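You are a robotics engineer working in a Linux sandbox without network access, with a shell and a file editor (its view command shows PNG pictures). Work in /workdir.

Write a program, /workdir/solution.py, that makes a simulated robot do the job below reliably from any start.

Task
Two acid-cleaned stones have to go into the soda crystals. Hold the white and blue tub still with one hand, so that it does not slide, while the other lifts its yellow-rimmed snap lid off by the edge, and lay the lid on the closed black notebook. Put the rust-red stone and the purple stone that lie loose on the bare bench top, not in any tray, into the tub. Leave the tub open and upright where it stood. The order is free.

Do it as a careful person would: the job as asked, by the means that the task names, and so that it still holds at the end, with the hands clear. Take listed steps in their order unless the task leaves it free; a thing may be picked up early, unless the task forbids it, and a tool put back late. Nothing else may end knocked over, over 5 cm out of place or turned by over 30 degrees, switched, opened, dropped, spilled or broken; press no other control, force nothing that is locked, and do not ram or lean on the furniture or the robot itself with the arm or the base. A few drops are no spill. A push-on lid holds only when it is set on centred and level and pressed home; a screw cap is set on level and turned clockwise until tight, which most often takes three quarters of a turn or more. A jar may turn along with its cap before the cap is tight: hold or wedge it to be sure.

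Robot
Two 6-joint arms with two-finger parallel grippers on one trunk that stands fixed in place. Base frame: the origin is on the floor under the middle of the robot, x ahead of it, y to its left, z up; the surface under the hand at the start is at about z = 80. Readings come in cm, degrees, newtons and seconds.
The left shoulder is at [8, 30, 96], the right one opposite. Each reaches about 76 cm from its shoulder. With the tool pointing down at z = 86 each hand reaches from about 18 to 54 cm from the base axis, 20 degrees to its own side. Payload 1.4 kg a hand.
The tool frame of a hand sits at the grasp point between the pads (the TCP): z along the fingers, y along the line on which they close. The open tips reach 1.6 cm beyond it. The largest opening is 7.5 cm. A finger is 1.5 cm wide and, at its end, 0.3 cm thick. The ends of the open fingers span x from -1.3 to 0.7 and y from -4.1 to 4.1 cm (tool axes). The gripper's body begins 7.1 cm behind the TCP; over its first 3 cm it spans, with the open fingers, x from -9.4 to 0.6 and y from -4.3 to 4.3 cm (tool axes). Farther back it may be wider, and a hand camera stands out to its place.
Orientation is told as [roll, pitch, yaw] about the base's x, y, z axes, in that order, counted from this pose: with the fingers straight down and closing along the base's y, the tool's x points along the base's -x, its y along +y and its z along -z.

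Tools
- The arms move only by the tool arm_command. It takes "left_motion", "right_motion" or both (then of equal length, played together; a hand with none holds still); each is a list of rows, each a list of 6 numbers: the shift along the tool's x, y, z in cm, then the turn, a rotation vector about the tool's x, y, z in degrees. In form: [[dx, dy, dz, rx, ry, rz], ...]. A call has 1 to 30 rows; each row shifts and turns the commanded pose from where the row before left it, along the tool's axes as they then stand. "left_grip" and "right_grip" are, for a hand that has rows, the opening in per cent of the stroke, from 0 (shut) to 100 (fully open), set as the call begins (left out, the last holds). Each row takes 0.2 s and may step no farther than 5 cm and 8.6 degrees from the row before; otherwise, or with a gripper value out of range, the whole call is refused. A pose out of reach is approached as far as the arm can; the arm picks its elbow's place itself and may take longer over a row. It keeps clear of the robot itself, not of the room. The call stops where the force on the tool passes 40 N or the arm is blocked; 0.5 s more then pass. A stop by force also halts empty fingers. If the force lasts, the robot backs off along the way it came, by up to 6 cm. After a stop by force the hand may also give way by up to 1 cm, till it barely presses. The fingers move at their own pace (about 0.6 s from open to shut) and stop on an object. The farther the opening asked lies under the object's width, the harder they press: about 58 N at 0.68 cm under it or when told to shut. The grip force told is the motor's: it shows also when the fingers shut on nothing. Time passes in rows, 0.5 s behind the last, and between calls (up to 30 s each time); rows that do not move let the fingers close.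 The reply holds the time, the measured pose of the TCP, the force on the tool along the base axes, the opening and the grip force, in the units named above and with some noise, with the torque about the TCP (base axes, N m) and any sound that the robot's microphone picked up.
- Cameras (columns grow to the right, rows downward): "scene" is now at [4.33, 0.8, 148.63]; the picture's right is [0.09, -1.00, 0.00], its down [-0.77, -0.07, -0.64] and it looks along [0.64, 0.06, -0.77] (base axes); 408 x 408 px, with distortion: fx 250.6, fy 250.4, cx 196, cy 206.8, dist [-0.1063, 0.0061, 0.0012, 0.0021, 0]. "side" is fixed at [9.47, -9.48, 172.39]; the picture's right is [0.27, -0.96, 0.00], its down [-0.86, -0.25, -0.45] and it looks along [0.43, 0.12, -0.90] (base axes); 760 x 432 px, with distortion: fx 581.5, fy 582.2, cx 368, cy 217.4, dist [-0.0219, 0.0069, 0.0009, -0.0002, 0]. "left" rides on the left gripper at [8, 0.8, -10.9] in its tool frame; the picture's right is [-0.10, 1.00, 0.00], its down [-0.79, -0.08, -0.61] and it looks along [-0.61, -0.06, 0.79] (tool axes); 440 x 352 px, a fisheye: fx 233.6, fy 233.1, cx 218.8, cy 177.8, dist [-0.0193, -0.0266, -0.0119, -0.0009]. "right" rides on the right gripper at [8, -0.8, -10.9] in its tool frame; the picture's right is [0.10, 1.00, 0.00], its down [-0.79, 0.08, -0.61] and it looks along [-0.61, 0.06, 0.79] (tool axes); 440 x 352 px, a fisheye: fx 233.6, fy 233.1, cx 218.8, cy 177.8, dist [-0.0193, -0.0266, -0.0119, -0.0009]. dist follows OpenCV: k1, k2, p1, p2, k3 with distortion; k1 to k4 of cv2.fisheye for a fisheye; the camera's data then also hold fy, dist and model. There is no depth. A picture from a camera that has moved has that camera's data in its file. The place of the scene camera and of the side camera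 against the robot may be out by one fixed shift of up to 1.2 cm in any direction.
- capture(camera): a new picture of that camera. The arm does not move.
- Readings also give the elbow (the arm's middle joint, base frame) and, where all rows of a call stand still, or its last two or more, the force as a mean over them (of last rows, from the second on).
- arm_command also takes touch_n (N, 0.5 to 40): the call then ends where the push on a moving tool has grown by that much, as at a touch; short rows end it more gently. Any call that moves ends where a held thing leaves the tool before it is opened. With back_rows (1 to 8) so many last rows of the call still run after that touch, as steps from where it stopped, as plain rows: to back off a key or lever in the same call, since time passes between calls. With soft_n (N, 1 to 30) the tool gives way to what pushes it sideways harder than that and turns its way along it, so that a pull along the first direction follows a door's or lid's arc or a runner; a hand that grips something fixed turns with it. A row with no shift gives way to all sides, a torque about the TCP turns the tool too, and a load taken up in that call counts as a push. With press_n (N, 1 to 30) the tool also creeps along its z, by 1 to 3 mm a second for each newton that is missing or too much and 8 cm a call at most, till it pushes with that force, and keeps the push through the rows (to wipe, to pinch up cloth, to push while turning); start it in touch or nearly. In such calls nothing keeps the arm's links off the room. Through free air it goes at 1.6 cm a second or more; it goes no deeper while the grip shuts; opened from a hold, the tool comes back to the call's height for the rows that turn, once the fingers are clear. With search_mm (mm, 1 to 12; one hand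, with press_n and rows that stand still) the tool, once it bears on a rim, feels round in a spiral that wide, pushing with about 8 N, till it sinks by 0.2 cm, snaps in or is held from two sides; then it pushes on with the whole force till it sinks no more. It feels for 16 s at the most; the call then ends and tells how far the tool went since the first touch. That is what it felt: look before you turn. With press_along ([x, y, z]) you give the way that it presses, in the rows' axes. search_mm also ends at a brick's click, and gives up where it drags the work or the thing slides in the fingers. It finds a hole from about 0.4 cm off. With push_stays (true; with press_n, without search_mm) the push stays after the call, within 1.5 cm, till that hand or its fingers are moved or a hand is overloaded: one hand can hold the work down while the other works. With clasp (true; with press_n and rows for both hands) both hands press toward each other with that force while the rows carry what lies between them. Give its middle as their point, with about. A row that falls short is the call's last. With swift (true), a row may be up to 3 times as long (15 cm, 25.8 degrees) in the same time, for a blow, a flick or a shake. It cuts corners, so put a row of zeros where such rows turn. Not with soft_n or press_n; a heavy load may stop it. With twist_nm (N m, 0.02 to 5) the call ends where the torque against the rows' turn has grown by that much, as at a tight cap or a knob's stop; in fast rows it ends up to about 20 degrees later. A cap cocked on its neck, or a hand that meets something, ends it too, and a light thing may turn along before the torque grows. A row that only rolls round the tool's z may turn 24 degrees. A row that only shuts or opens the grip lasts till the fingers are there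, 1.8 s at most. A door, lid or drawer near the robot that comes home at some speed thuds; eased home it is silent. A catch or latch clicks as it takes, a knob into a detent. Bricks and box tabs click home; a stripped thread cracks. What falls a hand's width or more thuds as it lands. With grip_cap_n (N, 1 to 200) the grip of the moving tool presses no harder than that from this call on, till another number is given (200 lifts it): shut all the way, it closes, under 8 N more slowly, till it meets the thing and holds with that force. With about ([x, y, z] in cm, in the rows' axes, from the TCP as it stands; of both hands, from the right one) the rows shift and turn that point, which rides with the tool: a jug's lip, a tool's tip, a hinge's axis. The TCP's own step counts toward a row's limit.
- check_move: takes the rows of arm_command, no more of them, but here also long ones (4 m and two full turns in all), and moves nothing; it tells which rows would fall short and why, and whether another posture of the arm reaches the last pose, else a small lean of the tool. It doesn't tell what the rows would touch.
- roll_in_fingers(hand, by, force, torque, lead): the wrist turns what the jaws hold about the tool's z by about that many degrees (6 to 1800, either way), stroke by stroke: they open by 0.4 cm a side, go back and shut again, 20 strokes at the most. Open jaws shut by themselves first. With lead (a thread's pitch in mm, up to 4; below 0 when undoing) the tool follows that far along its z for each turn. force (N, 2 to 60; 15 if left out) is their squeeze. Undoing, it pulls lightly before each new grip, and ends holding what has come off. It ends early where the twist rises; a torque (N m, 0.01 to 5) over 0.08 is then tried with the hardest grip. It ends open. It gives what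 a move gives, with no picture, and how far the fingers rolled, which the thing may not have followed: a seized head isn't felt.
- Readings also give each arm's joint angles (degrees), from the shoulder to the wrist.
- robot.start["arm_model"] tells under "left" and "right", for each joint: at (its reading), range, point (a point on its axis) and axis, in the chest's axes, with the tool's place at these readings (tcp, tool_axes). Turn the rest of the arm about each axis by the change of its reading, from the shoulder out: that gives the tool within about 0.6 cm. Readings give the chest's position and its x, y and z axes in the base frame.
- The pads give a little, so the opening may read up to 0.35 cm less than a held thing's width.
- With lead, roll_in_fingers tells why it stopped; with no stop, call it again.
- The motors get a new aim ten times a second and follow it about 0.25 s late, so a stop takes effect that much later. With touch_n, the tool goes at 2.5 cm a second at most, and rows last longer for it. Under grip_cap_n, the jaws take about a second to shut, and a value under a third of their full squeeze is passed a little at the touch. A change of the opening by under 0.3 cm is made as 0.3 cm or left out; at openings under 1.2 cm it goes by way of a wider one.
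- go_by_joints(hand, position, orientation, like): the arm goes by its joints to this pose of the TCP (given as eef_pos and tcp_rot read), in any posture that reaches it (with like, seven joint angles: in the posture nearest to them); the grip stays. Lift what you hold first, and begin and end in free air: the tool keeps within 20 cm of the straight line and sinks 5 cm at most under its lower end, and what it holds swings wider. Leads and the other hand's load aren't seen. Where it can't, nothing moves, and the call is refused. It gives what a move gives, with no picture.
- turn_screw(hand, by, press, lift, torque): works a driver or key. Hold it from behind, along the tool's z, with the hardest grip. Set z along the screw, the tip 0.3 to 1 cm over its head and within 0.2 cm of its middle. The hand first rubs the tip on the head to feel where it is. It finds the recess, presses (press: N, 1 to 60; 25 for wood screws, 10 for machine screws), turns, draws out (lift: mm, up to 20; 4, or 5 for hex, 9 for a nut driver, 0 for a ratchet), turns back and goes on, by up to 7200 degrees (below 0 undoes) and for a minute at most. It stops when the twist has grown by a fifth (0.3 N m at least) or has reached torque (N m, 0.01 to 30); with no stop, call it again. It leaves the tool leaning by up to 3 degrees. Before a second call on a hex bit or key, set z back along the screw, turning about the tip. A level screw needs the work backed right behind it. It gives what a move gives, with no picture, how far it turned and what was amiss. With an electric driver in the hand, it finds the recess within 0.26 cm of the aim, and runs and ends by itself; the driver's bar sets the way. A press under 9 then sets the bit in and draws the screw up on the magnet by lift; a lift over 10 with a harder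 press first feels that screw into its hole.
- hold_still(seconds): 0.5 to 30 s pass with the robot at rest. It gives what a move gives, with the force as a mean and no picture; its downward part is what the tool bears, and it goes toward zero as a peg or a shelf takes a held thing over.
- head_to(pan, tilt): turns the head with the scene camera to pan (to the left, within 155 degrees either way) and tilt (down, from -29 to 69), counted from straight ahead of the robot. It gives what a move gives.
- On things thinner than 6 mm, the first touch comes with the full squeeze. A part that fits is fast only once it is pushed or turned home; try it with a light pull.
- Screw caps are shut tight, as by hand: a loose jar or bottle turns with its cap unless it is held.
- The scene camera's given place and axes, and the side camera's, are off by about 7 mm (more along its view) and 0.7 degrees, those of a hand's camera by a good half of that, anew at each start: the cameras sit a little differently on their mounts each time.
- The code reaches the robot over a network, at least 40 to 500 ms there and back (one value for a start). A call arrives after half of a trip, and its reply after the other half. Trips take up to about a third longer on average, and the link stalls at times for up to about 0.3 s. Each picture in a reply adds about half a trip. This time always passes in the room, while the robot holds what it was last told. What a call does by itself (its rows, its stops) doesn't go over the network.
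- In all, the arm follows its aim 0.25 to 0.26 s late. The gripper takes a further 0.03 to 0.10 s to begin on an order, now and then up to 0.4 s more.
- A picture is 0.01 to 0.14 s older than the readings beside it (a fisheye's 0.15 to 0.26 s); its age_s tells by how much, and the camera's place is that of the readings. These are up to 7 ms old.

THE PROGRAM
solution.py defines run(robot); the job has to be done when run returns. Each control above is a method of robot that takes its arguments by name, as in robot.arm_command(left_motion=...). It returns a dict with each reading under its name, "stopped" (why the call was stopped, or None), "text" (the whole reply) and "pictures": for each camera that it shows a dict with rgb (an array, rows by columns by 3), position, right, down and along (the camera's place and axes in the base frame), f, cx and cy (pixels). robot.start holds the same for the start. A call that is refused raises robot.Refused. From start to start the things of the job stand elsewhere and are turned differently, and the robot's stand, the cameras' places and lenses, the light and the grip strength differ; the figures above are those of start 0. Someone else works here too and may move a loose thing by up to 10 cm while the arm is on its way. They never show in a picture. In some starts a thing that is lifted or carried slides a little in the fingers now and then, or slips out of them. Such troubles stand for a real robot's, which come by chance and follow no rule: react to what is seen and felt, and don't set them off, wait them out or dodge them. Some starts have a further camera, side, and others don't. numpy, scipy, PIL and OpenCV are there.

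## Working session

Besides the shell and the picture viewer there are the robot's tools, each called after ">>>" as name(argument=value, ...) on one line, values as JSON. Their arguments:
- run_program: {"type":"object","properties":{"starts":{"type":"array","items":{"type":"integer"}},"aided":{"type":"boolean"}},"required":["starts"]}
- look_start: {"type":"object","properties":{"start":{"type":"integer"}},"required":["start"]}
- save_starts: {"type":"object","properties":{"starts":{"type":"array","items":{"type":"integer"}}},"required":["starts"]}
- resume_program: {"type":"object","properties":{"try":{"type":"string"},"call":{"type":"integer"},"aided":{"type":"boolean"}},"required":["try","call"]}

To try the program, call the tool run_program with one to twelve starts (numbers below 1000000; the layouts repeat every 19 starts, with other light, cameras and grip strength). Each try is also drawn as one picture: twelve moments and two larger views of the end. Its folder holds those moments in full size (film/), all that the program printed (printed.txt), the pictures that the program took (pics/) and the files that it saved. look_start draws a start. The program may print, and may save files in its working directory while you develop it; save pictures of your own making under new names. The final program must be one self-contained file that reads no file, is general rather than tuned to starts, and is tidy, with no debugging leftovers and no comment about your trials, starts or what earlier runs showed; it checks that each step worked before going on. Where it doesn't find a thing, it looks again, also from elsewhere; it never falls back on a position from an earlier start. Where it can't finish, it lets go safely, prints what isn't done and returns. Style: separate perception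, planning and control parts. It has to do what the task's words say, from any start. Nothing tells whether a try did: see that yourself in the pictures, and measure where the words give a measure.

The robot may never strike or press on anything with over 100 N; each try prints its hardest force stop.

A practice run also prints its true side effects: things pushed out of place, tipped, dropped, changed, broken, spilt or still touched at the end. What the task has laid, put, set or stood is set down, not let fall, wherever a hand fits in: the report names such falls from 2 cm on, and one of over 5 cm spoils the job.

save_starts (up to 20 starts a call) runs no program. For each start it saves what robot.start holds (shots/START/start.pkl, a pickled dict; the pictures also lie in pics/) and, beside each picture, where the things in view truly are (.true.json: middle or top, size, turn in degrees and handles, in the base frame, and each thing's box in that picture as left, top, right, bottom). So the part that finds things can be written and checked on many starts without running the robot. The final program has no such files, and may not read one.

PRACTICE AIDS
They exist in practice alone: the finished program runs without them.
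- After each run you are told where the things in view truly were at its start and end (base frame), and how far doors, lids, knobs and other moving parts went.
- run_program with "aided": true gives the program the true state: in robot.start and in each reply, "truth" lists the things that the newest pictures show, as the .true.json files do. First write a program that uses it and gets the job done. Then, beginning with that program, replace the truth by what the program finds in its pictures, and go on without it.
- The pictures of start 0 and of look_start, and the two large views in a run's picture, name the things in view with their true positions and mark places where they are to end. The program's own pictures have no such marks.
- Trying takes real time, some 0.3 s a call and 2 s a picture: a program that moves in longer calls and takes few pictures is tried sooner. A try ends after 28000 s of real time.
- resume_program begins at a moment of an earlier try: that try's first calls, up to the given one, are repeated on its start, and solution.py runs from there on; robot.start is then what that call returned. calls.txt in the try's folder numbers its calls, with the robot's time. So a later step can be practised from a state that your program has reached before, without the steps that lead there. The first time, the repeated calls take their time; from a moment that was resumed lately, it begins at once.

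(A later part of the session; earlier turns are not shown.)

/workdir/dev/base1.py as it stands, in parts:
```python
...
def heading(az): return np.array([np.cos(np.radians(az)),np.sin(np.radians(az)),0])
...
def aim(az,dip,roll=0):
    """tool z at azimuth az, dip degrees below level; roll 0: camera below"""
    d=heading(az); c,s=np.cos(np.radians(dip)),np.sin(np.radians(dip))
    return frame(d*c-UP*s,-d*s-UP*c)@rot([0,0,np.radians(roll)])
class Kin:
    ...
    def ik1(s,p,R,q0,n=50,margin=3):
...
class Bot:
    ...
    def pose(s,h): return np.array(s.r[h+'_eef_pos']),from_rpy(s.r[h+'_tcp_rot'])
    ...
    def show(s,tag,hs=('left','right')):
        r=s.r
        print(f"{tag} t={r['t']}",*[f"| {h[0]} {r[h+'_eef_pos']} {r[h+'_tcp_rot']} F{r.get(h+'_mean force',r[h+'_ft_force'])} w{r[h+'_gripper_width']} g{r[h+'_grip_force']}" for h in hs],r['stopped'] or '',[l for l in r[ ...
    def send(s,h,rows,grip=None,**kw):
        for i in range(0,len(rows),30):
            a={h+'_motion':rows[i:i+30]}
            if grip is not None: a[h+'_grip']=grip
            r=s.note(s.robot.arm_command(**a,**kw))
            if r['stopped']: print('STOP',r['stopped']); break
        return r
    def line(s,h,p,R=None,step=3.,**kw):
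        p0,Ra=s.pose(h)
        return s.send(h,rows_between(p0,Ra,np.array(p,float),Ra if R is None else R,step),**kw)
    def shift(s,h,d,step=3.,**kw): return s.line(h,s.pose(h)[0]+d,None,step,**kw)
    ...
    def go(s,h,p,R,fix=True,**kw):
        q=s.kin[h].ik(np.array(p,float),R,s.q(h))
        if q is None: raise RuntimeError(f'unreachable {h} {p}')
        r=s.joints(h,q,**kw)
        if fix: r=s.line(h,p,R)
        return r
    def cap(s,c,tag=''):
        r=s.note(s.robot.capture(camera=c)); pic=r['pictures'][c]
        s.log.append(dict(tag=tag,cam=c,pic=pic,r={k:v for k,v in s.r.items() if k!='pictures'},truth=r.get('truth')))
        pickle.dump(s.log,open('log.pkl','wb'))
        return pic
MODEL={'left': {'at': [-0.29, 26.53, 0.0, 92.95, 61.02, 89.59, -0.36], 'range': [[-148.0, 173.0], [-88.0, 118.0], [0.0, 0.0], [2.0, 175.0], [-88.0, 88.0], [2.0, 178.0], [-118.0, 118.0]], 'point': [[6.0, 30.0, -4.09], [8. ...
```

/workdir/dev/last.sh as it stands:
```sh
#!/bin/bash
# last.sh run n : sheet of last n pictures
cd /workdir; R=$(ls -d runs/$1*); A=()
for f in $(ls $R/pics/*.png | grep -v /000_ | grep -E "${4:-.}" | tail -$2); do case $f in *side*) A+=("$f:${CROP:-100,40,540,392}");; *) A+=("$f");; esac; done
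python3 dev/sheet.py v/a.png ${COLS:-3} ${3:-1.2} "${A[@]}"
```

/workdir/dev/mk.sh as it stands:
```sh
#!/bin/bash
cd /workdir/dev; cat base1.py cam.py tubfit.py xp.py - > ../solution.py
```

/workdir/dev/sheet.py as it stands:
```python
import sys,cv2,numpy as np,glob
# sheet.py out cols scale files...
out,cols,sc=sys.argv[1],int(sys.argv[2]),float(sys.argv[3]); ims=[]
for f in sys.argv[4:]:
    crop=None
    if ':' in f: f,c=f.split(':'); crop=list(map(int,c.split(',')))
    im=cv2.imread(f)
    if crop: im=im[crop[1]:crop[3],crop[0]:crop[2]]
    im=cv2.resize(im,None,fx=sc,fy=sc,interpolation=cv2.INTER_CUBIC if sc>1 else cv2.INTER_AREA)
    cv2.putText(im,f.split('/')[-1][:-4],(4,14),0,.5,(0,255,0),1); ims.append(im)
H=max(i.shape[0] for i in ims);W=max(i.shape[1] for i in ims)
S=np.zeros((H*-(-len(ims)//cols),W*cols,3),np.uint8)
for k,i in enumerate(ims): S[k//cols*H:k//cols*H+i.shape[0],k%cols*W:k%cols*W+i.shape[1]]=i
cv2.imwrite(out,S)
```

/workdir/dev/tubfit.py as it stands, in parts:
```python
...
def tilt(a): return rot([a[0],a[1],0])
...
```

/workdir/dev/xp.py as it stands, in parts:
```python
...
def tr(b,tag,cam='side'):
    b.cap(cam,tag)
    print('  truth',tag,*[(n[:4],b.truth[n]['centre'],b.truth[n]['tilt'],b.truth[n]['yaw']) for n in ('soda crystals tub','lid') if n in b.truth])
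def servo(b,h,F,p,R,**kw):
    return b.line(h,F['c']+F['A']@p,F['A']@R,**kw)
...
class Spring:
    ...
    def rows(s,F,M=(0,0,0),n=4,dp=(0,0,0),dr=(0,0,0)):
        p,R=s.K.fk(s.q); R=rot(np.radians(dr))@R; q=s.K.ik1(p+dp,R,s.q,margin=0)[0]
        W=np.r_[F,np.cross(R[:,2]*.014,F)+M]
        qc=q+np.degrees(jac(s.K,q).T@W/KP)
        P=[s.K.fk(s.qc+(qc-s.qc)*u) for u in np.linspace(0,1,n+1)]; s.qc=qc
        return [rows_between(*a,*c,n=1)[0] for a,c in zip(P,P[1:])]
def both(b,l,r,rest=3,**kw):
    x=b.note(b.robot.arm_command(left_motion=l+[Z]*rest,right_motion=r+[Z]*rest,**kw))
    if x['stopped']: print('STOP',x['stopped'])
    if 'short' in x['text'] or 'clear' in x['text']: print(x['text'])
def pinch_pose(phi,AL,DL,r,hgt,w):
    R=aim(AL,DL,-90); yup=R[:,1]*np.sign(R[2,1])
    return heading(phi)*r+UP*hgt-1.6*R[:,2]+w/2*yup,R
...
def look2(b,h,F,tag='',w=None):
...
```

```bash
cd /workdir; tail -4 runs/026_start0/calls.txt | cut -c1-150; dev/mk.sh <<'E'
def run(robot):
    b=Bot(robot)
    G=dict(c=np.array([45.02,15.35,79.24]),a=np.radians([-.38,.59])); G['A']=tilt(G['a'])
    w0=.06
    for w in (.5,.9,1.25,1.6,1.95):
        R=b.pose('left')[1]; s=np.sign(R[2,1])
        b.send('left',[[0,s*(w-w0)/4,0,0,0,0]]*2+[Z]*3,grip=w/7.5*100); w0=w
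        b.show(f'w{w}'); pop='pop' in b.r['text']; G=look2(b,'left',G)
        if pop: break
E
```

```text
63 69.4 s capture
64 71.9 s arm_command
65 72.9 s arm_command
66 73.3 s capture
```

>>> resume_program(try="026_start0", call=66, aided=true)

```text
start 0: the program ran to its end; ended at 87 s after 12 calls; force stops 0; side effects: soda tub is still touched; picture: runs/027_start0/film.png
truly, at the start (base frame, cm): soda crystals tub middle [44.2, 16.5, 85.4], turned 25.0 degrees; field-found jasper middle [51.2, 4.4, 81.4], turned -169.0 degrees; field-found fluorite middle [54.9, -4.7, 81.4], turned 132.0 degrees; lid middle [44.2, 16.5, 90.6], turned 25.0 degrees; notebook middle [47.0, 40.0, 80.6], turned -90.0 degrees; microfibre cloth middle [48.1, -50.1, 80.3], its own corners [[31.5, -33.1, 80.3], [31.3, -65.5, 80.4], [63.6, -66.3, 80.3], [63.8, -34.0, 80.5]], 100% lying open; nail brush middle [66.0, -36.0, 81.7], turned -80.0 degrees; green stilbite note middle [66.2, 33.4, 80.8], its own corners [[64.0, 36.4, 80.8], [63.9, 30.6, 80.8], [69.1, 31.7, 80.8], [68.8, 35.5, 80.8]], 100% lying open; peach stilbite on basalt middle [66.8, 33.2, 82.0], turned -90.0 degrees; green bismuth note middle [67.4, 27.0, 80.8], its own corners [[65.1, 29.3, 80.9], [64.6, 25.1, 80.8], [69.8, 24.3, 80.8], [69.6, 29.8, 80.8]], 100% lying open; bismuth crystal middle [67.2, 25.6, 81.6], turned -90.0 degrees; red agate geode middle [66.5, 40.5, 81.9], turned -90.0 degrees; big amethyst cluster middle [66.2, 17.7, 82.9], turned -90.0 degrees; alabaster slab middle [70.9, 27.0, 81.4], turned -90.0 degrees; long dark amethyst middle [70.5, 20.9, 82.4], turned -90.0 degrees; blue agate slice middle [71.4, 36.5, 81.1], turned -90.0 degrees
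truly, at the end (base frame, cm): soda crystals tub middle [44.1, 16.3, 85.4], turned 27.0 degrees; field-found jasper middle [51.2, 4.4, 81.4], turned -169.0 degrees; field-found fluorite middle [54.9, -4.7, 81.4], turned 132.0 degrees; lid middle [43.8, 16.4, 91.0], turned 25.0 degrees; notebook middle [47.0, 40.0, 80.6], turned -90.0 degrees; big amethyst cluster middle [66.2, 17.7, 82.9], turned -90.0 degrees; bismuth crystal middle [67.2, 25.6, 81.6], turned -90.0 degrees; green bismuth note middle [67.4, 27.0, 80.8], its own corners [[65.1, 29.3, 80.9], [64.6, 25.1, 80.8], [69.8, 24.3, 80.8], [69.6, 29.8, 80.8]], 100% lying open; green stilbite note middle [66.2, 33.4, 80.8], its own corners [[64.0, 36.4, 80.8], [63.9, 30.6, 80.8], [69.1, 31.7, 80.8], [68.8, 35.5, 80.8]], 100% lying open; peach stilbite on basalt middle [66.8, 33.2, 82.0], turned -90.0 degrees; long dark amethyst middle [70.5, 20.9, 82.4], turned -90.0 degrees; pale amethyst middle [70.9, 15.9, 82.9], turned -90.0 degrees; alabaster slab middle [70.9, 27.0, 81.4], turned -90.0 degrees; porcelain streak plate middle [69.0, -2.0, 80.3], turned -90.0 degrees; red agate geode middle [66.5, 40.5, 81.9], turned -90.0 degrees; green magnesite note middle [72.3, 28.1, 80.8], its own corners [[69.3, 30.3, 80.9], [70.0, 25.6, 80.8], [74.0, 24.8, 80.8], [74.9, 30.7, 80.8]], 100% lying open
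w0.5 t=75.4 | l [44.69, 22.94, 88.43] [-80.8, 29.9, 35.3] F[-0.2, 10.62, -0.99] w0.47 g0.1 | r [43.66, 12.5, 90.92] [-11.7, -71.7, 102.5] F[-0.31, -12.34, -0.87] w7.5 g0.0  
  left : foot [44.95 15.31 79.22] tilt [-0.45  0.71] 134/140 tcp [-0.37  7.56  9.27] r=7.57 az -59.2 dip 8.0 | phi 93 gap 0.33 h 8.93 | phi 88 gap 0.44 h 9.85 lead 4.2 T ([44.2, 16.4, 85.4], 0) (90.6, 0)
w0.9 t=78.8 | l [44.76, 22.96, 88.59] [-81.1, 29.7, 35.2] F[-0.85, 10.92, -0.03] w0.93 g0.1 | r [43.65, 12.49, 90.91] [-11.6, -71.7, 102.4] F[0.31, -12.13, -0.72] w7.5 g0.3  
  left : foot [44.96 15.28 79.19] tilt [-0.47  0.73] 135/140 tcp [-0.32  7.61  9.46] r=7.61 az -59.1 dip 7.7 | phi 94 gap 0.34 h 8.92 | phi 87 gap 0.50 h 10.24 lead 4.1 T ([44.2, 16.4, 85.4], 0) (90.6, 0)
w1.25 t=82.3 | l [44.8, 22.97, 88.64] [-81.0, 30.1, 35.1] F[-0.96, 10.57, 0.0] w1.12 g0.0 | r [43.63, 12.48, 90.9] [-11.4, -71.7, 102.3] F[-0.03, -12.0, -0.6] w7.5 g0.3  
  left : foot [44.93 15.28 79.24] tilt [-0.41  0.72] 136/140 tcp [-0.25  7.62  9.45] r=7.63 az -59.3 dip 7.8 | phi 94 gap 0.35 h 8.83 | phi 85 gap 0.54 h 10.32 lead 4.2 T ([44.2, 16.4, 85.4], 0) (90.6, 0)
w1.6 t=85.7 | l [44.81, 22.92, 88.59] [-80.7, 30.2, 35.0] F[-0.6, 10.03, -2.08] w1.61 g0.1 | r [43.6, 12.46, 90.86] [-11.1, -71.7, 102.0] F[0.3, -11.45, -0.59] w7.5 g0.2  ['heard: pop']
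  left : foot [44.77 15.39 79.64] tilt [-1.35 -1.81] 96/139 tcp [0.33 7.32 9.12] r=7.33 az -59.9 dip 10.1 | phi 89 gap 0.04 h 8.27 | phi 78 gap 0.37 h 10.12 lead 5.2 T ([44.1, 16.3, 85.4], 0) (91.0, 3)
```

```bash
cd /workdir; COLS=2 dev/last.sh 027 4 1.6; tail -2 runs/027_start0/calls.txt
```

```text
77 86.8 s arm_command
78 87.1 s capture
```

View /workdir/v/a.png

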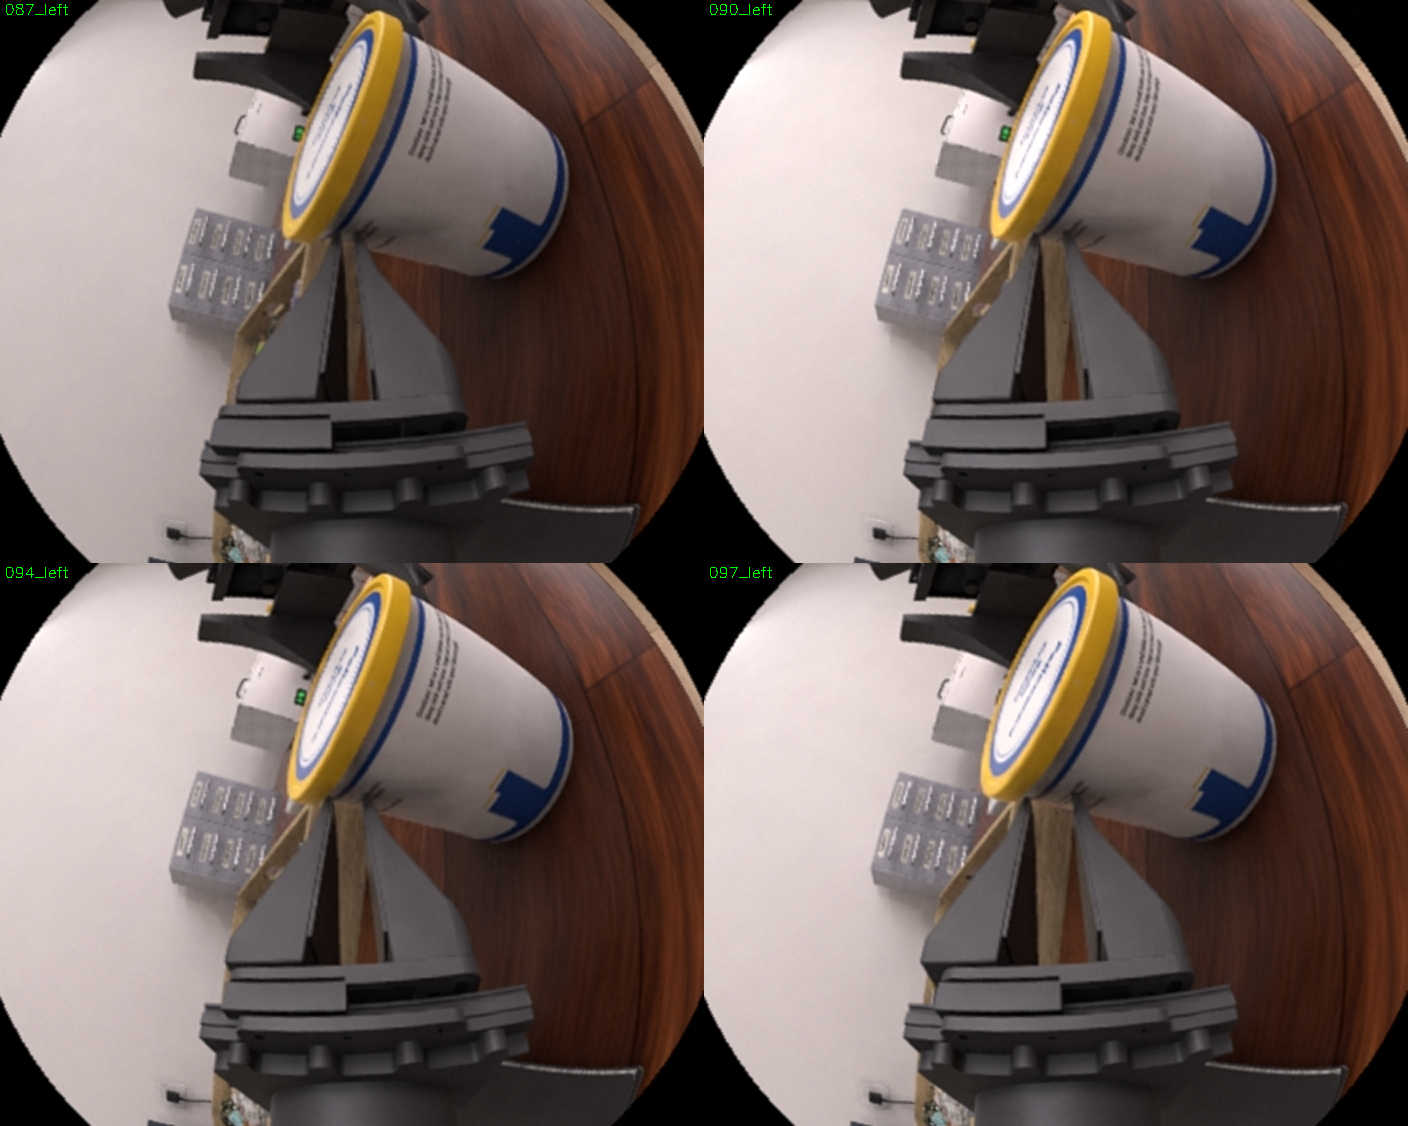

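```bash
cd /workdir; dev/mk.sh <<'E'
def run(robot):
    b=Bot(robot)
    G=dict(c=np.array([44.93,15.28,79.24]),a=np.radians([-.41,.72])); G['A']=tilt(G['a'])
    L,Rr=Spring(b,'left'),Spring(b,'right'); d=heading(92)
    L.rows(-d*15); Rr.rows(d*15-UP*1.5)
    both(b,L.rows(-d*5),Rr.rows(d*5)); b.show('P5')
    both(b,L.rows(d*2),Rr.rows(d*1)); b.show('P0'); G=look2(b,'left',G)
    b.shift('left',d*2.); G=look2(b,'left',G); tr(b,'back')
    for r in (7.,6.1,5.8):
        p,R=pinch_pose(110,-65,12,r,9.6,2.4)
        servo(b,'left',G,p,R,grip=2.4/7.5*100); G=look2(b,'left',G)
    b.send('left',[Z]*5,grip=0); b.show('shut'); G1=look2(b,'left',G); tr(b,'shut')
    b.shift('left',UP*2,step=.5); b.send('left',[Z]*2); b.show('up'); tr(b,'up','left')
    b.shift('left',UP*3+heading(110)*3,step=.5); b.send('left',[Z]*2); b.show('up'); tr(b,'up','left'); tr(b,'up')
E
```

```text
(no output)
```

>>> resume_program(try="027_start0", call=78, aided=true)

```text
start 0: the program ran to its end; ended at 120 s after 28 calls; force stops 0; side effects: soda tub/cap is still touched; picture: runs/028_start0/film.png
truly, at the start (base frame, cm): soda crystals tub middle [44.2, 16.5, 85.4], turned 25.0 degrees; field-found jasper middle [51.2, 4.4, 81.4], turned -169.0 degrees; field-found fluorite middle [54.9, -4.7, 81.4], turned 132.0 degrees; lid middle [44.2, 16.5, 90.6], turned 25.0 degrees; notebook middle [47.0, 40.0, 80.6], turned -90.0 degrees; microfibre cloth middle [48.1, -50.1, 80.3], its own corners [[31.5, -33.1, 80.3], [31.3, -65.5, 80.4], [63.6, -66.3, 80.3], [63.8, -34.0, 80.5]], 100% lying open; nail brush middle [66.0, -36.0, 81.7], turned -80.0 degrees; green stilbite note middle [66.2, 33.4, 80.8], its own corners [[64.0, 36.4, 80.8], [63.9, 30.6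, 80.8], [69.1, 31.7, 80.8], [68.8, 35.5, 80.8]], 100% lying open; peach stilbite on basalt middle [66.8, 33.2, 82.0], turned -90.0 degrees; green bismuth note middle [67.4, 27.0, 80.8], its own corners [[65.1, 29.3, 80.9], [64.6, 25.1, 80.8], [69.8, 24.3, 80.8], [69.6, 29.8, 80.8]], 100% lying open; bismuth crystal middle [67.2, 25.6, 81.6], turned -90.0 degrees; red agate geode middle [66.5, 40.5, 81.9], turned -90.0 degrees; big amethyst cluster middle [66.2, 17.7, 82.9], turned -90.0 degrees; alabaster slab middle [70.9, 27.0, 81.4], turned -90.0 degrees; long dark amethyst middle [70.5, 20.9, 82.4], turned -90.0 degrees; blue agate slice middle [71.4, 36.5, 81.1], turned -90.0 degrees
truly, at the end (base frame, cm): soda crystals tub middle [44.3, 16.3, 85.4], turned 27.0 degrees; field-found jasper middle [51.2, 4.4, 81.4], turned -169.0 degrees; lid middle [42.9, 18.5, 94.3], turned 25.0 degrees; notebook middle [47.0, 40.0, 80.6], turned -90.0 degrees; big amethyst cluster middle [66.2, 17.7, 82.9], turned -90.0 degrees; pale amethyst middle [70.9, 15.9, 82.9], turned -90.0 degrees; bismuth crystal middle [67.2, 25.6, 81.6], turned -90.0 degrees; long dark amethyst middle [70.5, 20.9, 82.4], turned -90.0 degrees; porcelain streak plate middle [69.0, -2.0, 80.3], turned -90.0 degrees; green bismuth note middle [67.4, 27.0, 80.8], its own corners [[65.1, 29.3, 80.9], [64.6, 25.1, 80.8], [69.8, 24.3, 80.8], [69.6, 29.8, 80.8]], 100% lying open; small dark amethyst middle [73.3, 15.1, 81.8], turned -90.0 degrees; peach stilbite on basalt middle [66.8, 33.2, 82.0], turned -90.0 degrees; green stilbite note middle [66.2, 33.4, 80.8], its own corners [[64.0, 36.4, 80.8], [63.9, 30.6, 80.8], [69.1, 31.7, 80.8], [68.8, 35.5, 80.8]], 100% lying open; alabaster slab middle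 [70.9, 27.0, 81.4], turned -90.0 degrees; red agate geode middle [66.5, 40.5, 81.9], turned -90.0 degrees; green magnesite note middle [72.3, 28.1, 80.8], its own corners [[69.3, 30.3, 80.9], [70.0, 25.6, 80.8], [74.0, 24.8, 80.8], [74.9, 30.7, 80.8]], 100% lying open
] [-80.3, 30.5, 35.8] F[-0.23, 3.91, -1.43] w1.61 g0.1 | r [43.79, 12.16, 90.75] [-10.3, -71.5, 100.9] F[0.0, -4.25, -1.37] w7.5 g0.5  
P0 t=91.8 | l [45.15, 23.53, 88.48] [-79.8, 30.8, 37.0] F[-0.86, -1.91, -1.31] w1.61 g0.0 | r [43.89, 12.04, 90.7] [-10.4, -71.2, 100.7] F[-0.44, -0.42, -1.64] w7.5 g0.0  
  left : foot [45.17 15.97 79.63] tilt [-0.32 -2.  ] 94/140 tcp [0.28 7.51 8.89] r=7.52 az -58.5 dip 10.1 | phi 90 gap 0.23 h 8.07 | phi 78 gap 0.61 h 9.90 lead 6.6 T ([44.3, 16.3, 85.4], 0) (91.0, 3)
  left : foot [45.17 15.98 79.69] tilt [-0.47 -2.15] 94/141 tcp [0.23 9.61 8.75] r=9.61 az -57.7 dip 10.3 | phi 90 gap 2.33 h 7.92 | phi 82 gap 2.69 h 9.75 lead 6.7 T ([44.3, 16.3, 85.4], 0) (91.0, 3)
  truth back ('soda', [44.3, 16.3, 85.4], 0, 27.0) ('lid', [44.1, 16.4, 91.0], 3, 26.0)
  left : foot [44.81 15.69 79.73] tilt [-1.11 -2.44] 105/143 tcp [-2.45  8.28 11.03] r=8.63 az -65.0 dip 12.9 | phi 111 gap 1.87 h 9.20 | phi 110 gap 1.05 h 12.15 lead -15.6 T ([44.3, 16.3, 85.4], 0) (91.0, 3)
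  left : foot [44.87 15.72 79.65] tilt [-0.98 -2.39] 109/143 tcp [-2.67  6.92 11.41] r=7.42 az -65.0 dip 11.5 | phi 117 gap 0.66 h 9.60 | phi 117 gap -0.09 h 12.56 lead -14.2 T ([44.3, 16.3, 85.4], 0) (91.0, 3)
  left : foot [44.82 15.72 79.62] tilt [-1.01 -2.31] 106/142 tcp [-2.57  6.64 11.41] r=7.12 az -65.1 dip 11.8 | phi 117 gap 0.38 h 9.60 | phi 118 gap -0.39 h 12.56 lead -14.5 T ([44.3, 16.3, 85.4], 0) (91.0, 3)
shut t=108.6 | l [41.88, 22.57, 90.86] [-80.2, -2.2, 24.9] F[-1.11, 0.54, 1.38] w0.84 g57.7 | r [43.89, 12.04, 90.71] [-10.4, -71.2, 100.7] F[0.31, -0.08, -1.46] w7.5 g0.1  
  left : foot [45.02 15.45 79.15] tilt [-0.11  1.11] 90/143 tcp [-3.36  7.1  11.66] r=7.85 az -64.5 dip 9.4 | phi 121 gap 0.90 h 10.65 | phi 122 gap 0.60 h 12.07 lead -11.7 T ([44.3, 16.3, 85.4], 0) (91.1, 3)
  truth shut ('soda', [44.3, 16.3, 85.4], 0, 27.0) ('lid', [44.1, 16.3, 91.1], 3, 26.0)
up t=113.9 | l [41.76, 22.5, 92.41] [-80.0, -1.7, 24.9] F[0.01, -0.21, -2.4] w0.84 g58.5 | r [43.89, 12.04, 90.71] [-10.4, -71.2, 100.7] F[0.38, 0.07, -1.32] w7.5 g0.0  
  truth up ('soda', [44.3, 16.3, 85.4], 0, 27.0) ('lid', [44.0, 16.2, 91.9], 8, 26.0)
up t=118.4 | l [40.73, 24.96, 95.07] [-79.1, -1.2, 25.0] F[0.51, -1.47, -2.2] w0.84 g58.2 | r [43.89, 12.04, 90.71] [-10.4, -71.2, 100.7] F[0.03, 0.19, -1.29] w7.5 g0.1  
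  truth up ('soda', [44.3, 16.3, 85.4], 0, 27.0) ('lid', [42.9, 18.5, 94.3], 9, 25.0)
  truth up ('soda', [44.3, 16.3, 85.4], 0, 27.0) ('lid', [42.9, 18.5, 94.3], 9, 25.0)
```

```bash
cd /workdir; COLS=4 dev/last.sh 028 8 0.9
```

```text
(no output)
```

View /workdir/v/a.png

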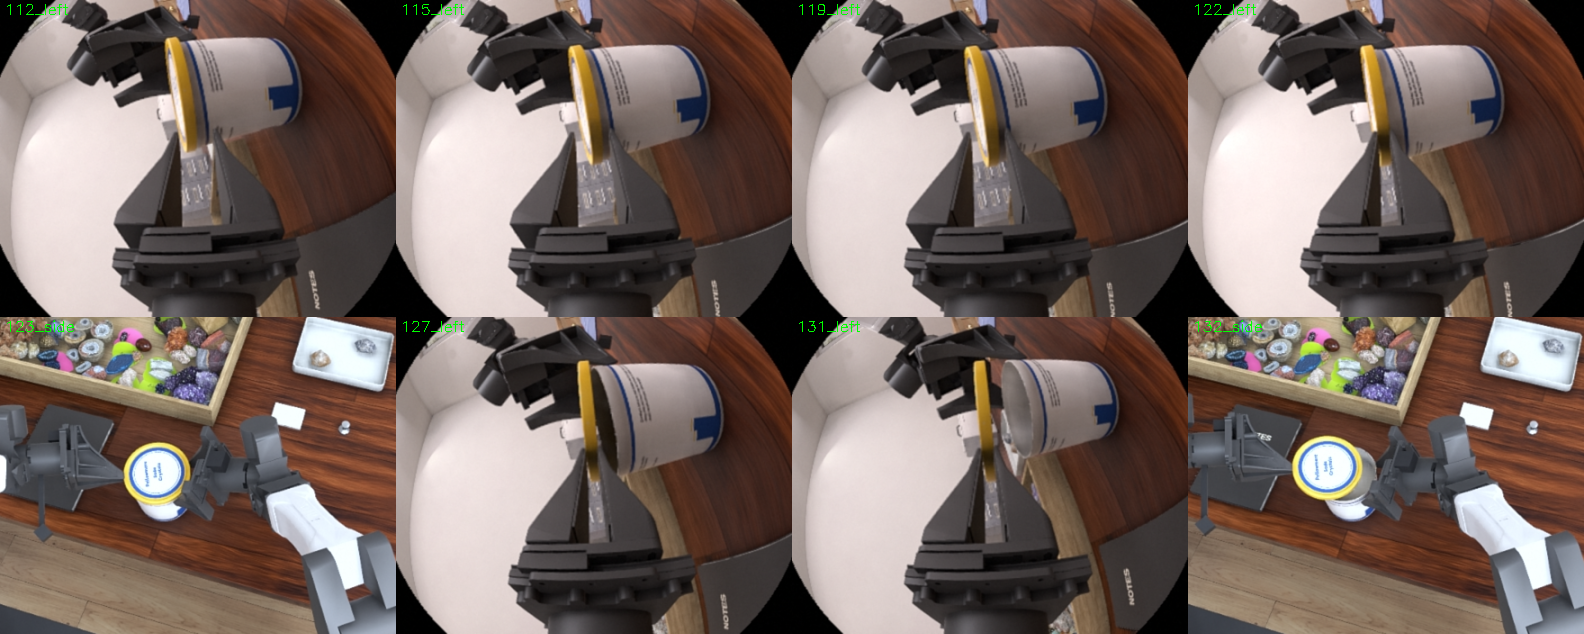

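```bash
cd /workdir; tail -1 runs/028_start0/calls.txt; cd dev; cat > t5.py <<'E'
exec(open('base1.py').read())
K={h:Kin(MODEL[h]) for h in MODEL}
def ik(h,p,R,roll):
    for g in [[0,40,100,j4,90,r] for j4 in (-30,50) for r in (roll,-roll)]:
        q,e=K[h].ik1(p,R,g,n=60,margin=3)
        if e<.1: return q
for roll in (0,90,180):
  for z in (82,88,96):
    s=f'roll {roll} z {z}: '
    for r in (30,35,40,45,50,55,60,65,70,74,78):
        md=None
        for dip in range(110,0,-5):
            if ik('left',np.array([6+r,30,z]),aim(0,dip,roll),roll) is not None: md=dip;break
        s+=f' {r}:{md}'
    print(s)
print('lay')
for nb in [(47,30),(47,40),(57,30),(57,40)]:
    s=str(nb)
    for az in (-75,-60,-45,-30,-15,0,15):
        md=None
        for dip in range(15,60,3):
            R=aim(az,dip,-90); p=np.r_[nb,83]-heading(az)*7
            if ik('left',p,R,90) is not None: md=dip;break
        s+=f' az{az}:{md}'
    print(s)
E
python3 t5.py
```

```text
106 119.3 s capture
roll 0 z 82:  30:110 35:110 40:105 45:95 50:85 55:70 60:60 65:50 70:35 74:20 78:None
roll 0 z 88:  30:110 35:105 40:100 45:90 50:80 55:70 60:55 65:45 70:35 74:20 78:None
roll 0 z 96:  30:100 35:95 40:85 45:80 50:70 55:60 60:50 65:40 70:25 74:15 78:None
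roll 90 z 82:  30:110 35:110 40:110 45:100 50:90 55:80 60:70 65:60 70:45 74:30 78:None
roll 90 z 88:  30:110 35:110 40:105 45:95 50:90 55:80 60:65 65:55 70:40 74:30 78:None
roll 90 z 96:  30:100 35:95 40:90 45:85 50:80 55:70 60:60 65:50 70:35 74:25 78:None
roll 180 z 82:  30:None 35:None 40:None 45:None 50:None 55:None 60:None 65:None 70:None 74:None 78:None
roll 180 z 88:  30:None 35:None 40:None 45:None 50:None 55:None 60:None 65:None 70:None 74:None 78:None
roll 180 z 96:  30:None 35:None 40:None 45:None 50:None 55:None 60:None 65:None 70:None 74:None 78:None
lay
(47, 30) az-75:24 az-60:15 az-45:15 az-30:15 az-15:21 az0:27 az15:27
(47, 40) az-75:51 az-60:21 az-45:15 az-30:15 az-15:15 az0:21 az15:27
(57, 30) az-75:None az-60:15 az-45:15 az-30:15 az-15:15 az0:18 az15:18
(57, 40) az-75:None az-60:None az-45:15 az-30:15 az-15:15 az0:15 az15:18
```

```bash
cd /workdir; dev/mk.sh <<'E'
def run(robot):
    b=Bot(robot)
    R=aim(-45,30,-90); p=np.array([47,40,81.3-.8])-heading(-45)*6.5
    b.go('left',p+UP*14,R); b.show('above'); tr(b,'','left')
    b.line('left',p+UP*7.5,R); b.send('left',[Z]);b.show('low'); tr(b,'','left')
    b.line('left',p+UP*5.,R,step=.7); b.send('left',[Z]);b.show('low'); tr(b,'','left')
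    b.send('left',[Z]*4,grip=30); b.show('open'); tr(b,'','left')
    b.shift('left',-UP*6,step=.4,touch_n=4); b.show('touch'); tr(b,'','left')
    b.shift('left',UP*.6,step=.4); b.shift('left',-heading(-45)*3,step=.5); b.show('back'); tr(b,'','left')
    b.shift('left',UP*10-heading(-45)*2); tr(b,'')
    b.shift('right',heading(-90)*8+UP*5)
    b.go('left',np.array([44,24,100.]),aim(-45,75),grip=100); b.send('left',[Z]); b.cap('left'); b.cap('scene'); b.cap('side')
    print(b.truth['soda crystals tub'])
E
```

```text
(no output)
```

>>> resume_program(try="028_start0", call=106, aided=true)

```text
start 0: the program ran to its end; ended at 151 s after 25 calls; force stops 0; side effects: none; picture: runs/029_start0/film.png
truly, at the start (base frame, cm): soda crystals tub middle [44.2, 16.5, 85.4], turned 25.0 degrees; field-found jasper middle [51.2, 4.4, 81.4], turned -169.0 degrees; field-found fluorite middle [54.9, -4.7, 81.4], turned 132.0 degrees; lid middle [44.2, 16.5, 90.6], turned 25.0 degrees; notebook middle [47.0, 40.0, 80.6], turned -90.0 degrees; microfibre cloth middle [48.1, -50.1, 80.3], its own corners [[31.5, -33.1, 80.3], [31.3, -65.5, 80.4], [63.6, -66.3, 80.3], [63.8, -34.0, 80.5]], 100% lying open; nail brush middle [66.0, -36.0, 81.7], turned -80.0 degrees; green stilbite note middle [66.2, 33.4, 80.8], its own corners [[64.0, 36.4, 80.8], [63.9, 30.6, 80.8], [69.1, 31.7, 80.8], [68.8, 35.5, 80.8]], 100% lying open; peach stilbite on basalt middle [66.8, 33.2, 82.0], turned -90.0 degrees; green bismuth note middle [67.4, 27.0, 80.8], its own corners [[65.1, 29.3, 80.9], [64.6, 25.1, 80.8], [69.8, 24.3, 80.8], [69.6, 29.8, 80.8]], 100% lying open; bismuth crystal middle [67.2, 25.6, 81.6], turned -90.0 degrees; red agate geode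 middle [66.5, 40.5, 81.9], turned -90.0 degrees; big amethyst cluster middle [66.2, 17.7, 82.9], turned -90.0 degrees; alabaster slab middle [70.9, 27.0, 81.4], turned -90.0 degrees; long dark amethyst middle [70.5, 20.9, 82.4], turned -90.0 degrees; blue agate slice middle [71.4, 36.5, 81.1], turned -90.0 degrees
truly, at the end (base frame, cm): soda crystals tub middle [44.3, 16.3, 85.4], turned 27.0 degrees; field-found jasper middle [51.2, 4.4, 81.4], turned -169.0 degrees; field-found fluorite middle [54.9, -4.7, 81.4], turned 132.0 degrees; lid middle [46.6, 40.3, 81.8], turned 51.0 degrees; notebook middle [47.0, 40.0, 80.6], turned -90.0 degrees; big amethyst cluster middle [66.2, 17.7, 82.9], turned -90.0 degrees; porcelain streak plate middle [69.0, -2.0, 80.3], turned -90.0 degrees; bismuth crystal middle [67.2, 25.6, 81.6], turned -90.0 degrees; green bismuth note middle [67.4, 27.0, 80.8], its own corners [[65.1, 29.3, 80.9], [64.6, 25.1, 80.8], [69.8, 24.3, 80.8], [69.6, 29.8, 80.8]], 100% lying open; peach stilbite on basalt middle [66.8, 33.2, 82.0], turned -90.0 degrees; green stilbite note middle [66.2, 33.4, 80.8], its own corners [[64.0, 36.4, 80.8], [63.9, 30.6, 80.8], [69.1, 31.7, 80.8], [68.8, 35.5, 80.8]], 100% lying open; pale amethyst middle [70.9, 15.9, 82.9], turned -90.0 degrees; long dark amethyst middle [70.5, 20.9, 82.4], turned -90.0 degrees; steel pin magnet middle [69.0, -14.0, 81.3], turned -90.0 degrees; alabaster slab middle [70.9, 27.0, 81.4], turned -90.0 degrees; small dark amethyst middle [73.3, 15.1, 81.8], turned -90.0 degrees
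above t=122.8 | l [42.45, 44.8, 94.36] [-59.7, -0.6, 45.0] F[-2.7, -5.2, -0.4] w0.84 g58.0 | r [43.9, 12.05, 90.71] [-10.4, -71.2, 100.7] F[0.6, 0.1, -1.7] w7.5 g0.1  
  truth  ('soda', [44.3, 16.3, 85.4], 0, 27.0) ('lid', [46.6, 40.8, 91.2], 26, 46.0)
low t=125.8 | l [42.4, 44.7, 88.17] [-59.8, -0.4, 44.9] F[0.1, 0.61, 1.38] w0.84 g58.0 | r [43.9, 12.05, 90.71] [-10.4, -71.2, 100.7] F[0.18, -0.08, -1.32] w7.5 g0.1  
  truth  ('soda', [44.3, 16.3, 85.4], 0, 27.0) ('lid', [46.5, 40.7, 85.1], 26, 46.0)
low t=129.0 | l [42.53, 44.57, 86.78] [-61.8, -0.2, 45.5] F[-0.63, 0.44, 3.88] w0.84 g57.7 | r [43.9, 12.05, 90.71] [-10.4, -71.2, 100.7] F[-0.06, -0.18, -1.5] w7.5 g0.1  
  truth  ('soda', [44.3, 16.3, 85.4], 0, 27.0) ('lid', [46.8, 40.5, 84.0], 23, 47.0)
open t=131.4 | l [42.33, 44.61, 85.91] [-60.6, 0.3, 45.4] F[-1.23, -1.12, 2.06] w2.23 g0.1 | r [43.9, 12.05, 90.71] [-10.4, -71.2, 100.7] F[0.2, 0.21, -1.4] w7.5 g0.0  
  truth  ('soda', [44.3, 16.3, 85.4], 0, 27.0) ('lid', [46.5, 40.6, 83.3], 15, 48.0)
STOP stopped in row 9 (left hand): the force on the tool changed by as much as was asked; the commanded pose now lies on the row's line, as far along as the tool got
touch t=134.6 | l [42.29, 44.55, 83.23] [-60.6, 0.6, 45.4] F[0.7, 1.0, 0.1] w2.23 g0.1 | r [43.93, 12.02, 90.66] [-10.1, -71.2, 100.4] F[0.1, -0.6, -0.9] w7.5 g0.1 stopped in row 9 (left hand): the force on the tool changed by as much as was asked; the commanded pose now lies on the row's line, as far along as the tool got 
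  truth  ('soda', [44.3, 16.3, 85.4], 0, 27.0) ('lid', [46.6, 40.5, 81.9], 2, 49.0)
back t=138.6 | l [40.27, 46.38, 84.24] [-60.5, 0.5, 45.4] F[-2.0, -3.9, 1.4] w2.23 g0.0 | r [43.93, 12.02, 90.66] [-10.1, -71.2, 100.4] F[0.3, 0.6, -0.1] w7.5 g0.0  
  truth  ('soda', [44.3, 16.3, 85.4], 0, 27.0) ('lid', [46.6, 40.3, 81.8], 0, 51.0)
  truth  ('soda', [44.3, 16.3, 85.4], 0, 27.0) ('lid', [46.6, 40.3, 81.8], 0, 51.0)
{'name': 'soda crystals tub', 'centre': [44.3, 16.3, 85.4], 'size': [11.0, 11.0, 10.7], 'yaw': 27.0, 'tilt': 0, 'foot_top_z': [80.0, 90.7]}
```

```bash
cd /workdir; COLS=4 dev/last.sh 029 10 0.9
```

```text
(no output)
```

View /workdir/v/a.png

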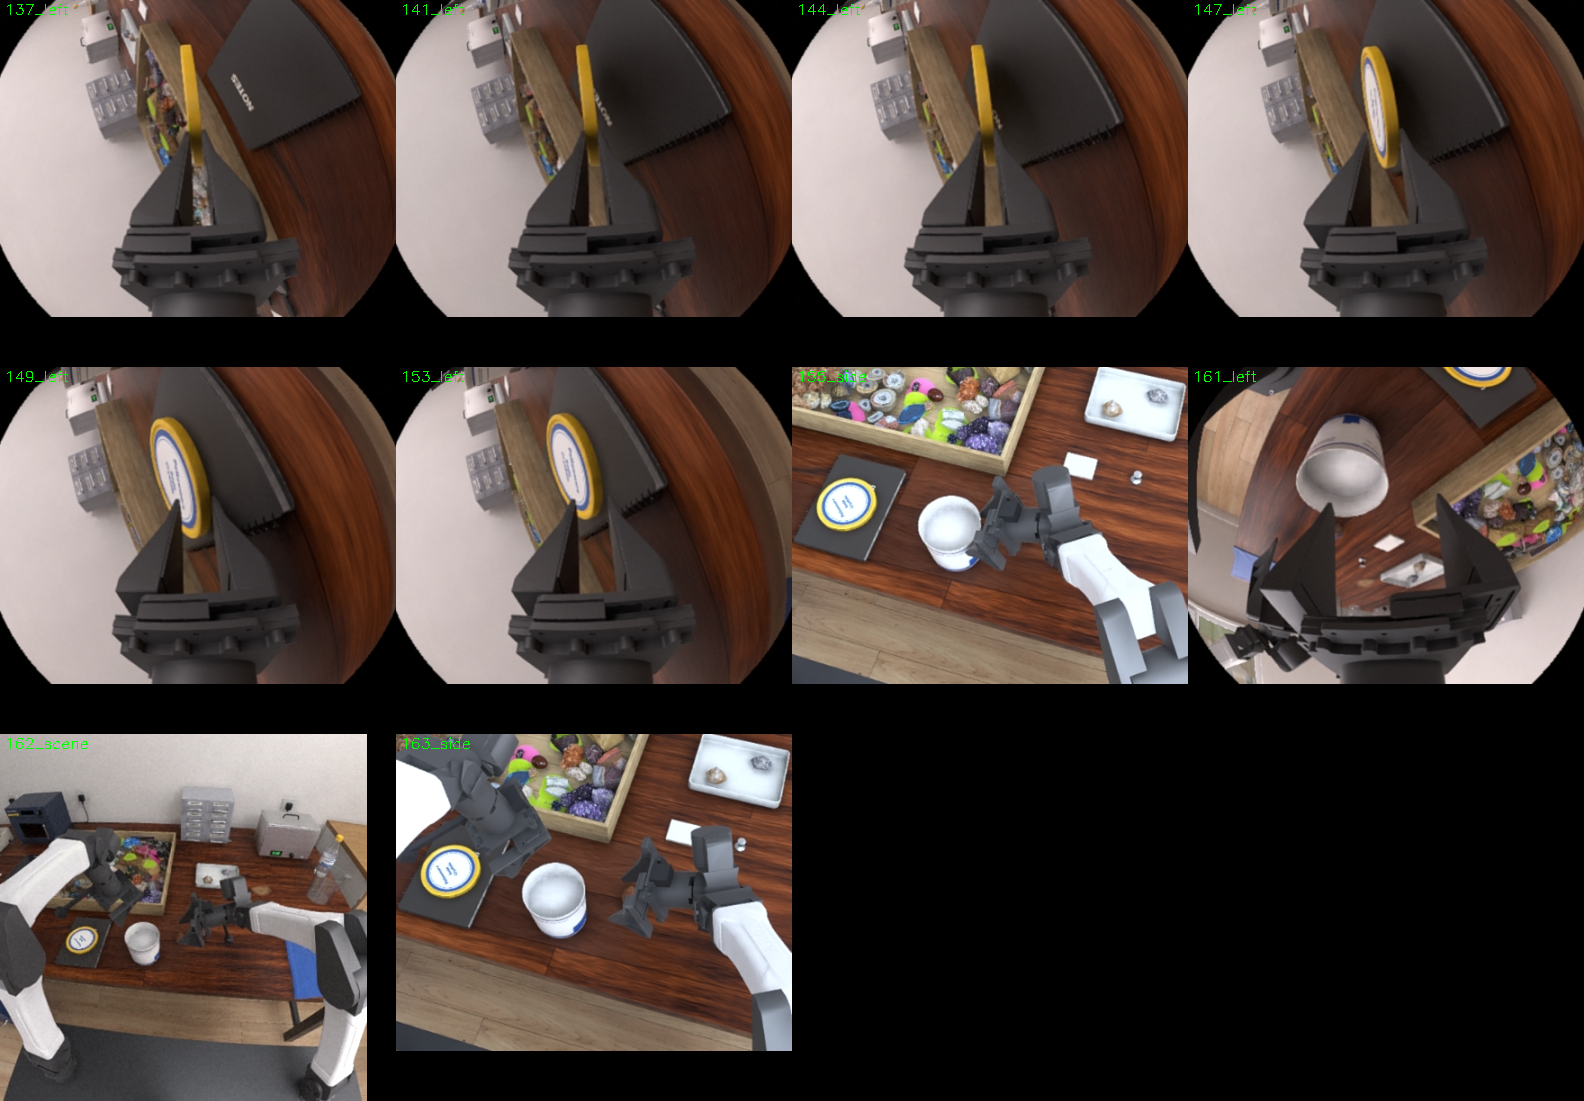

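```bash
cd /workdir; tail -1 runs/029_start0/calls.txt; python3 dev/sheet.py v/a.png 2 5 runs/029_start0/pics/161_left.png:100,30,240,170 runs/029_start0/pics/163_side.png:210,150,350,290; dev/mk.sh <<'E'
def run(robot):
    b=Bot(robot)
    R=aim(-20,88)
    b.go('left',np.array([44.6,15.8,94.]),R,grip=0); b.send('left',[Z]); b.cap('left'); b.show('above')
    b.shift('left',-UP*10,step=.5,touch_n=4); b.show('touch'); tr(b,'','left'); tr(b,'')
    b.shift('left',UP*12)
E
```

```text
131 150.5 s capture
```

View /workdir/v/a.png

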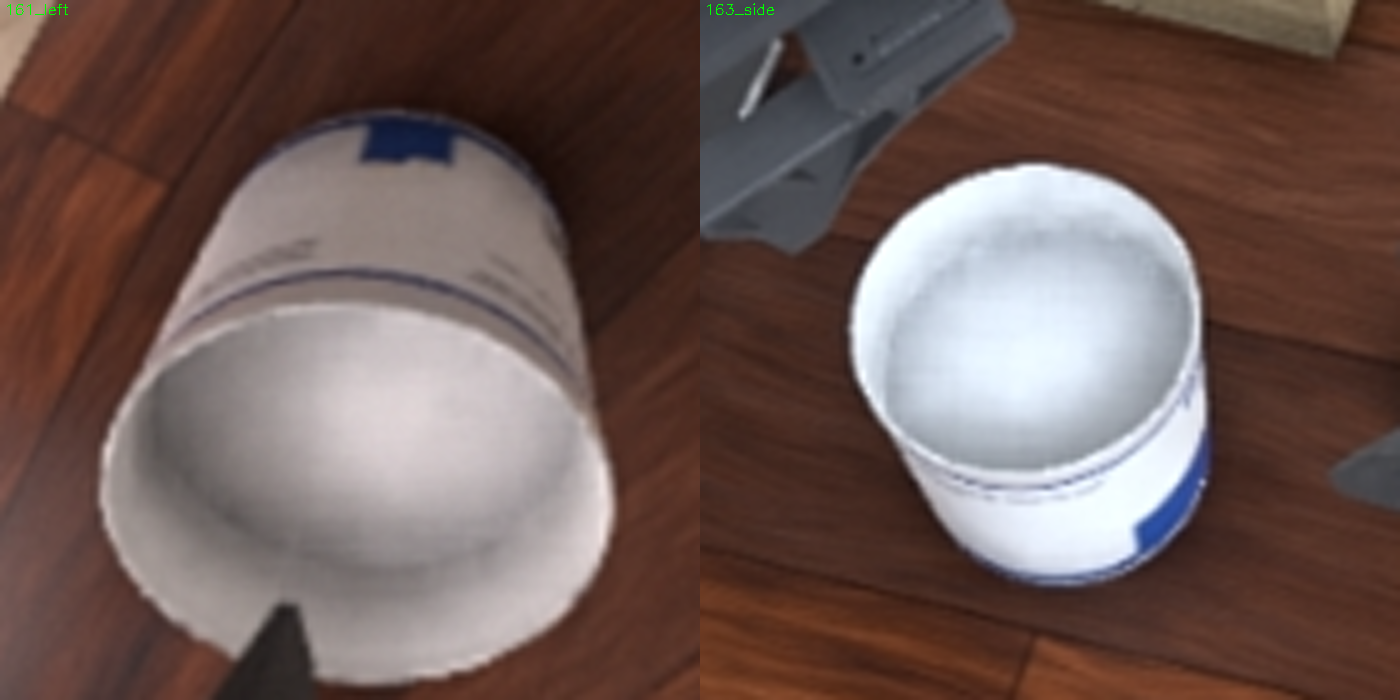

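>>> resume_program(try="029_start0", call=131, aided=true)

```text
start 0: the program ran to its end; ended at 159 s after 8 calls; force stops 0; side effects: none; picture: runs/030_start0/film.png
truly, at the start (base frame, cm): soda crystals tub middle [44.2, 16.5, 85.4], turned 25.0 degrees; field-found jasper middle [51.2, 4.4, 81.4], turned -169.0 degrees; field-found fluorite middle [54.9, -4.7, 81.4], turned 132.0 degrees; lid middle [44.2, 16.5, 90.6], turned 25.0 degrees; notebook middle [47.0, 40.0, 80.6], turned -90.0 degrees; microfibre cloth middle [48.1, -50.1, 80.3], its own corners [[31.5, -33.1, 80.3], [31.3, -65.5, 80.4], [63.6, -66.3, 80.3], [63.8, -34.0, 80.5]], 100% lying open; nail brush middle [66.0, -36.0, 81.7], turned -80.0 degrees; green stilbite note middle [66.2, 33.4, 80.8], its own corners [[64.0, 36.4, 80.8], [63.9, 30.6, 80.8], [69.1, 31.7, 80.8], [68.8, 35.5, 80.8]], 100% lying open; peach stilbite on basalt middle [66.8, 33.2, 82.0], turned -90.0 degrees; green bismuth note middle [67.4, 27.0, 80.8], its own corners [[65.1, 29.3, 80.9], [64.6, 25.1, 80.8], [69.8, 24.3, 80.8], [69.6, 29.8, 80.8]], 100% lying open; bismuth crystal middle [67.2, 25.6, 81.6], turned -90.0 degrees; red agate geode middle [66.5, 40.5, 81.9], turned -90.0 degrees; big amethyst cluster middle [66.2, 17.7, 82.9], turned -90.0 degrees; alabaster slab middle [70.9, 27.0, 81.4], turned -90.0 degrees; long dark amethyst middle [70.5, 20.9, 82.4], turned -90.0 degrees; blue agate slice middle [71.4, 36.5, 81.1], turned -90.0 degrees
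truly, at the end (base frame, cm): soda crystals tub middle [44.3, 16.3, 85.4], turned 27.0 degrees; field-found jasper middle [51.2, 4.4, 81.4], turned -169.0 degrees; field-found fluorite middle [54.9, -4.7, 81.4], turned 132.0 degrees; big amethyst cluster middle [66.2, 17.7, 82.9], turned -90.0 degrees; porcelain streak plate middle [69.0, -2.0, 80.3], turned -90.0 degrees; lid middle [46.3, 40.3, 81.8], turned 52.0 degrees; notebook middle [47.0, 40.0, 80.6], turned -90.0 degrees; pale amethyst middle [70.9, 15.9, 82.9], turned -90.0 degrees; long dark amethyst middle [70.5, 20.9, 82.4], turned -90.0 degrees; peach stilbite on basalt middle [66.8, 33.2, 82.0], turned -90.0 degrees; small dark amethyst middle [73.3, 15.1, 81.8], turned -90.0 degrees; alabaster slab middle [70.9, 27.0, 81.4], turned -90.0 degrees; steel pin magnet middle [69.0, -14.0, 81.3], turned -90.0 degrees; green magnesite note middle [72.3, 28.1, 80.8], its own corners [[69.3, 30.3, 80.9], [70.0, 25.6, 80.8], [74.0, 24.8, 80.8], [74.9, 30.7, 80.8]], 100% lying open; white magnesite slab middle [73.3, 27.5, 81.5], turned -90.0 degrees; grey and purple jasper middle [76.9, 17.2, 82.2], turned -90.0 degrees
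above t=154.4 | l [44.66, 15.74, 94.31] [0.1, -2.4, -20.0] F[-1.27, 1.2, -0.07] w0.0 g41.6 | r [44.13, 4.25, 95.32] [-9.9, -71.0, 99.9] F[3.41, 2.18, -0.66] w7.5 g0.0  
STOP stopped in row 2 (left hand): the force on the tool changed by as much as was asked; the commanded pose now lies on the row's line, as far along as the tool got
touch t=156.3 | l [44.73, 15.78, 94.42] [0.0, -2.4, -20.0] F[6.0, -2.1, 2.1] w0.0 g41.5 | r [44.1, 4.28, 95.27] [-9.7, -71.0, 99.8] F[0.5, 0.1, 0.4] w7.5 g0.0 stopped in row 2 (left hand): the force on the tool changed by as much as was asked; the commanded pose now lies on the row's line, as far along as the tool got 
  truth  ('soda', [44.3, 16.3, 85.4], 0, 27.0) ('lid', [46.3, 40.3, 81.8], 0, 52.0)
  truth  ('soda', [44.3, 16.3, 85.4], 0, 27.0) ('lid', [46.3, 40.3, 81.8], 0, 52.0)
```

```bash
cd /workdir; COLS=3 dev/last.sh 030 3 1.1
```

```text
(no output)
```

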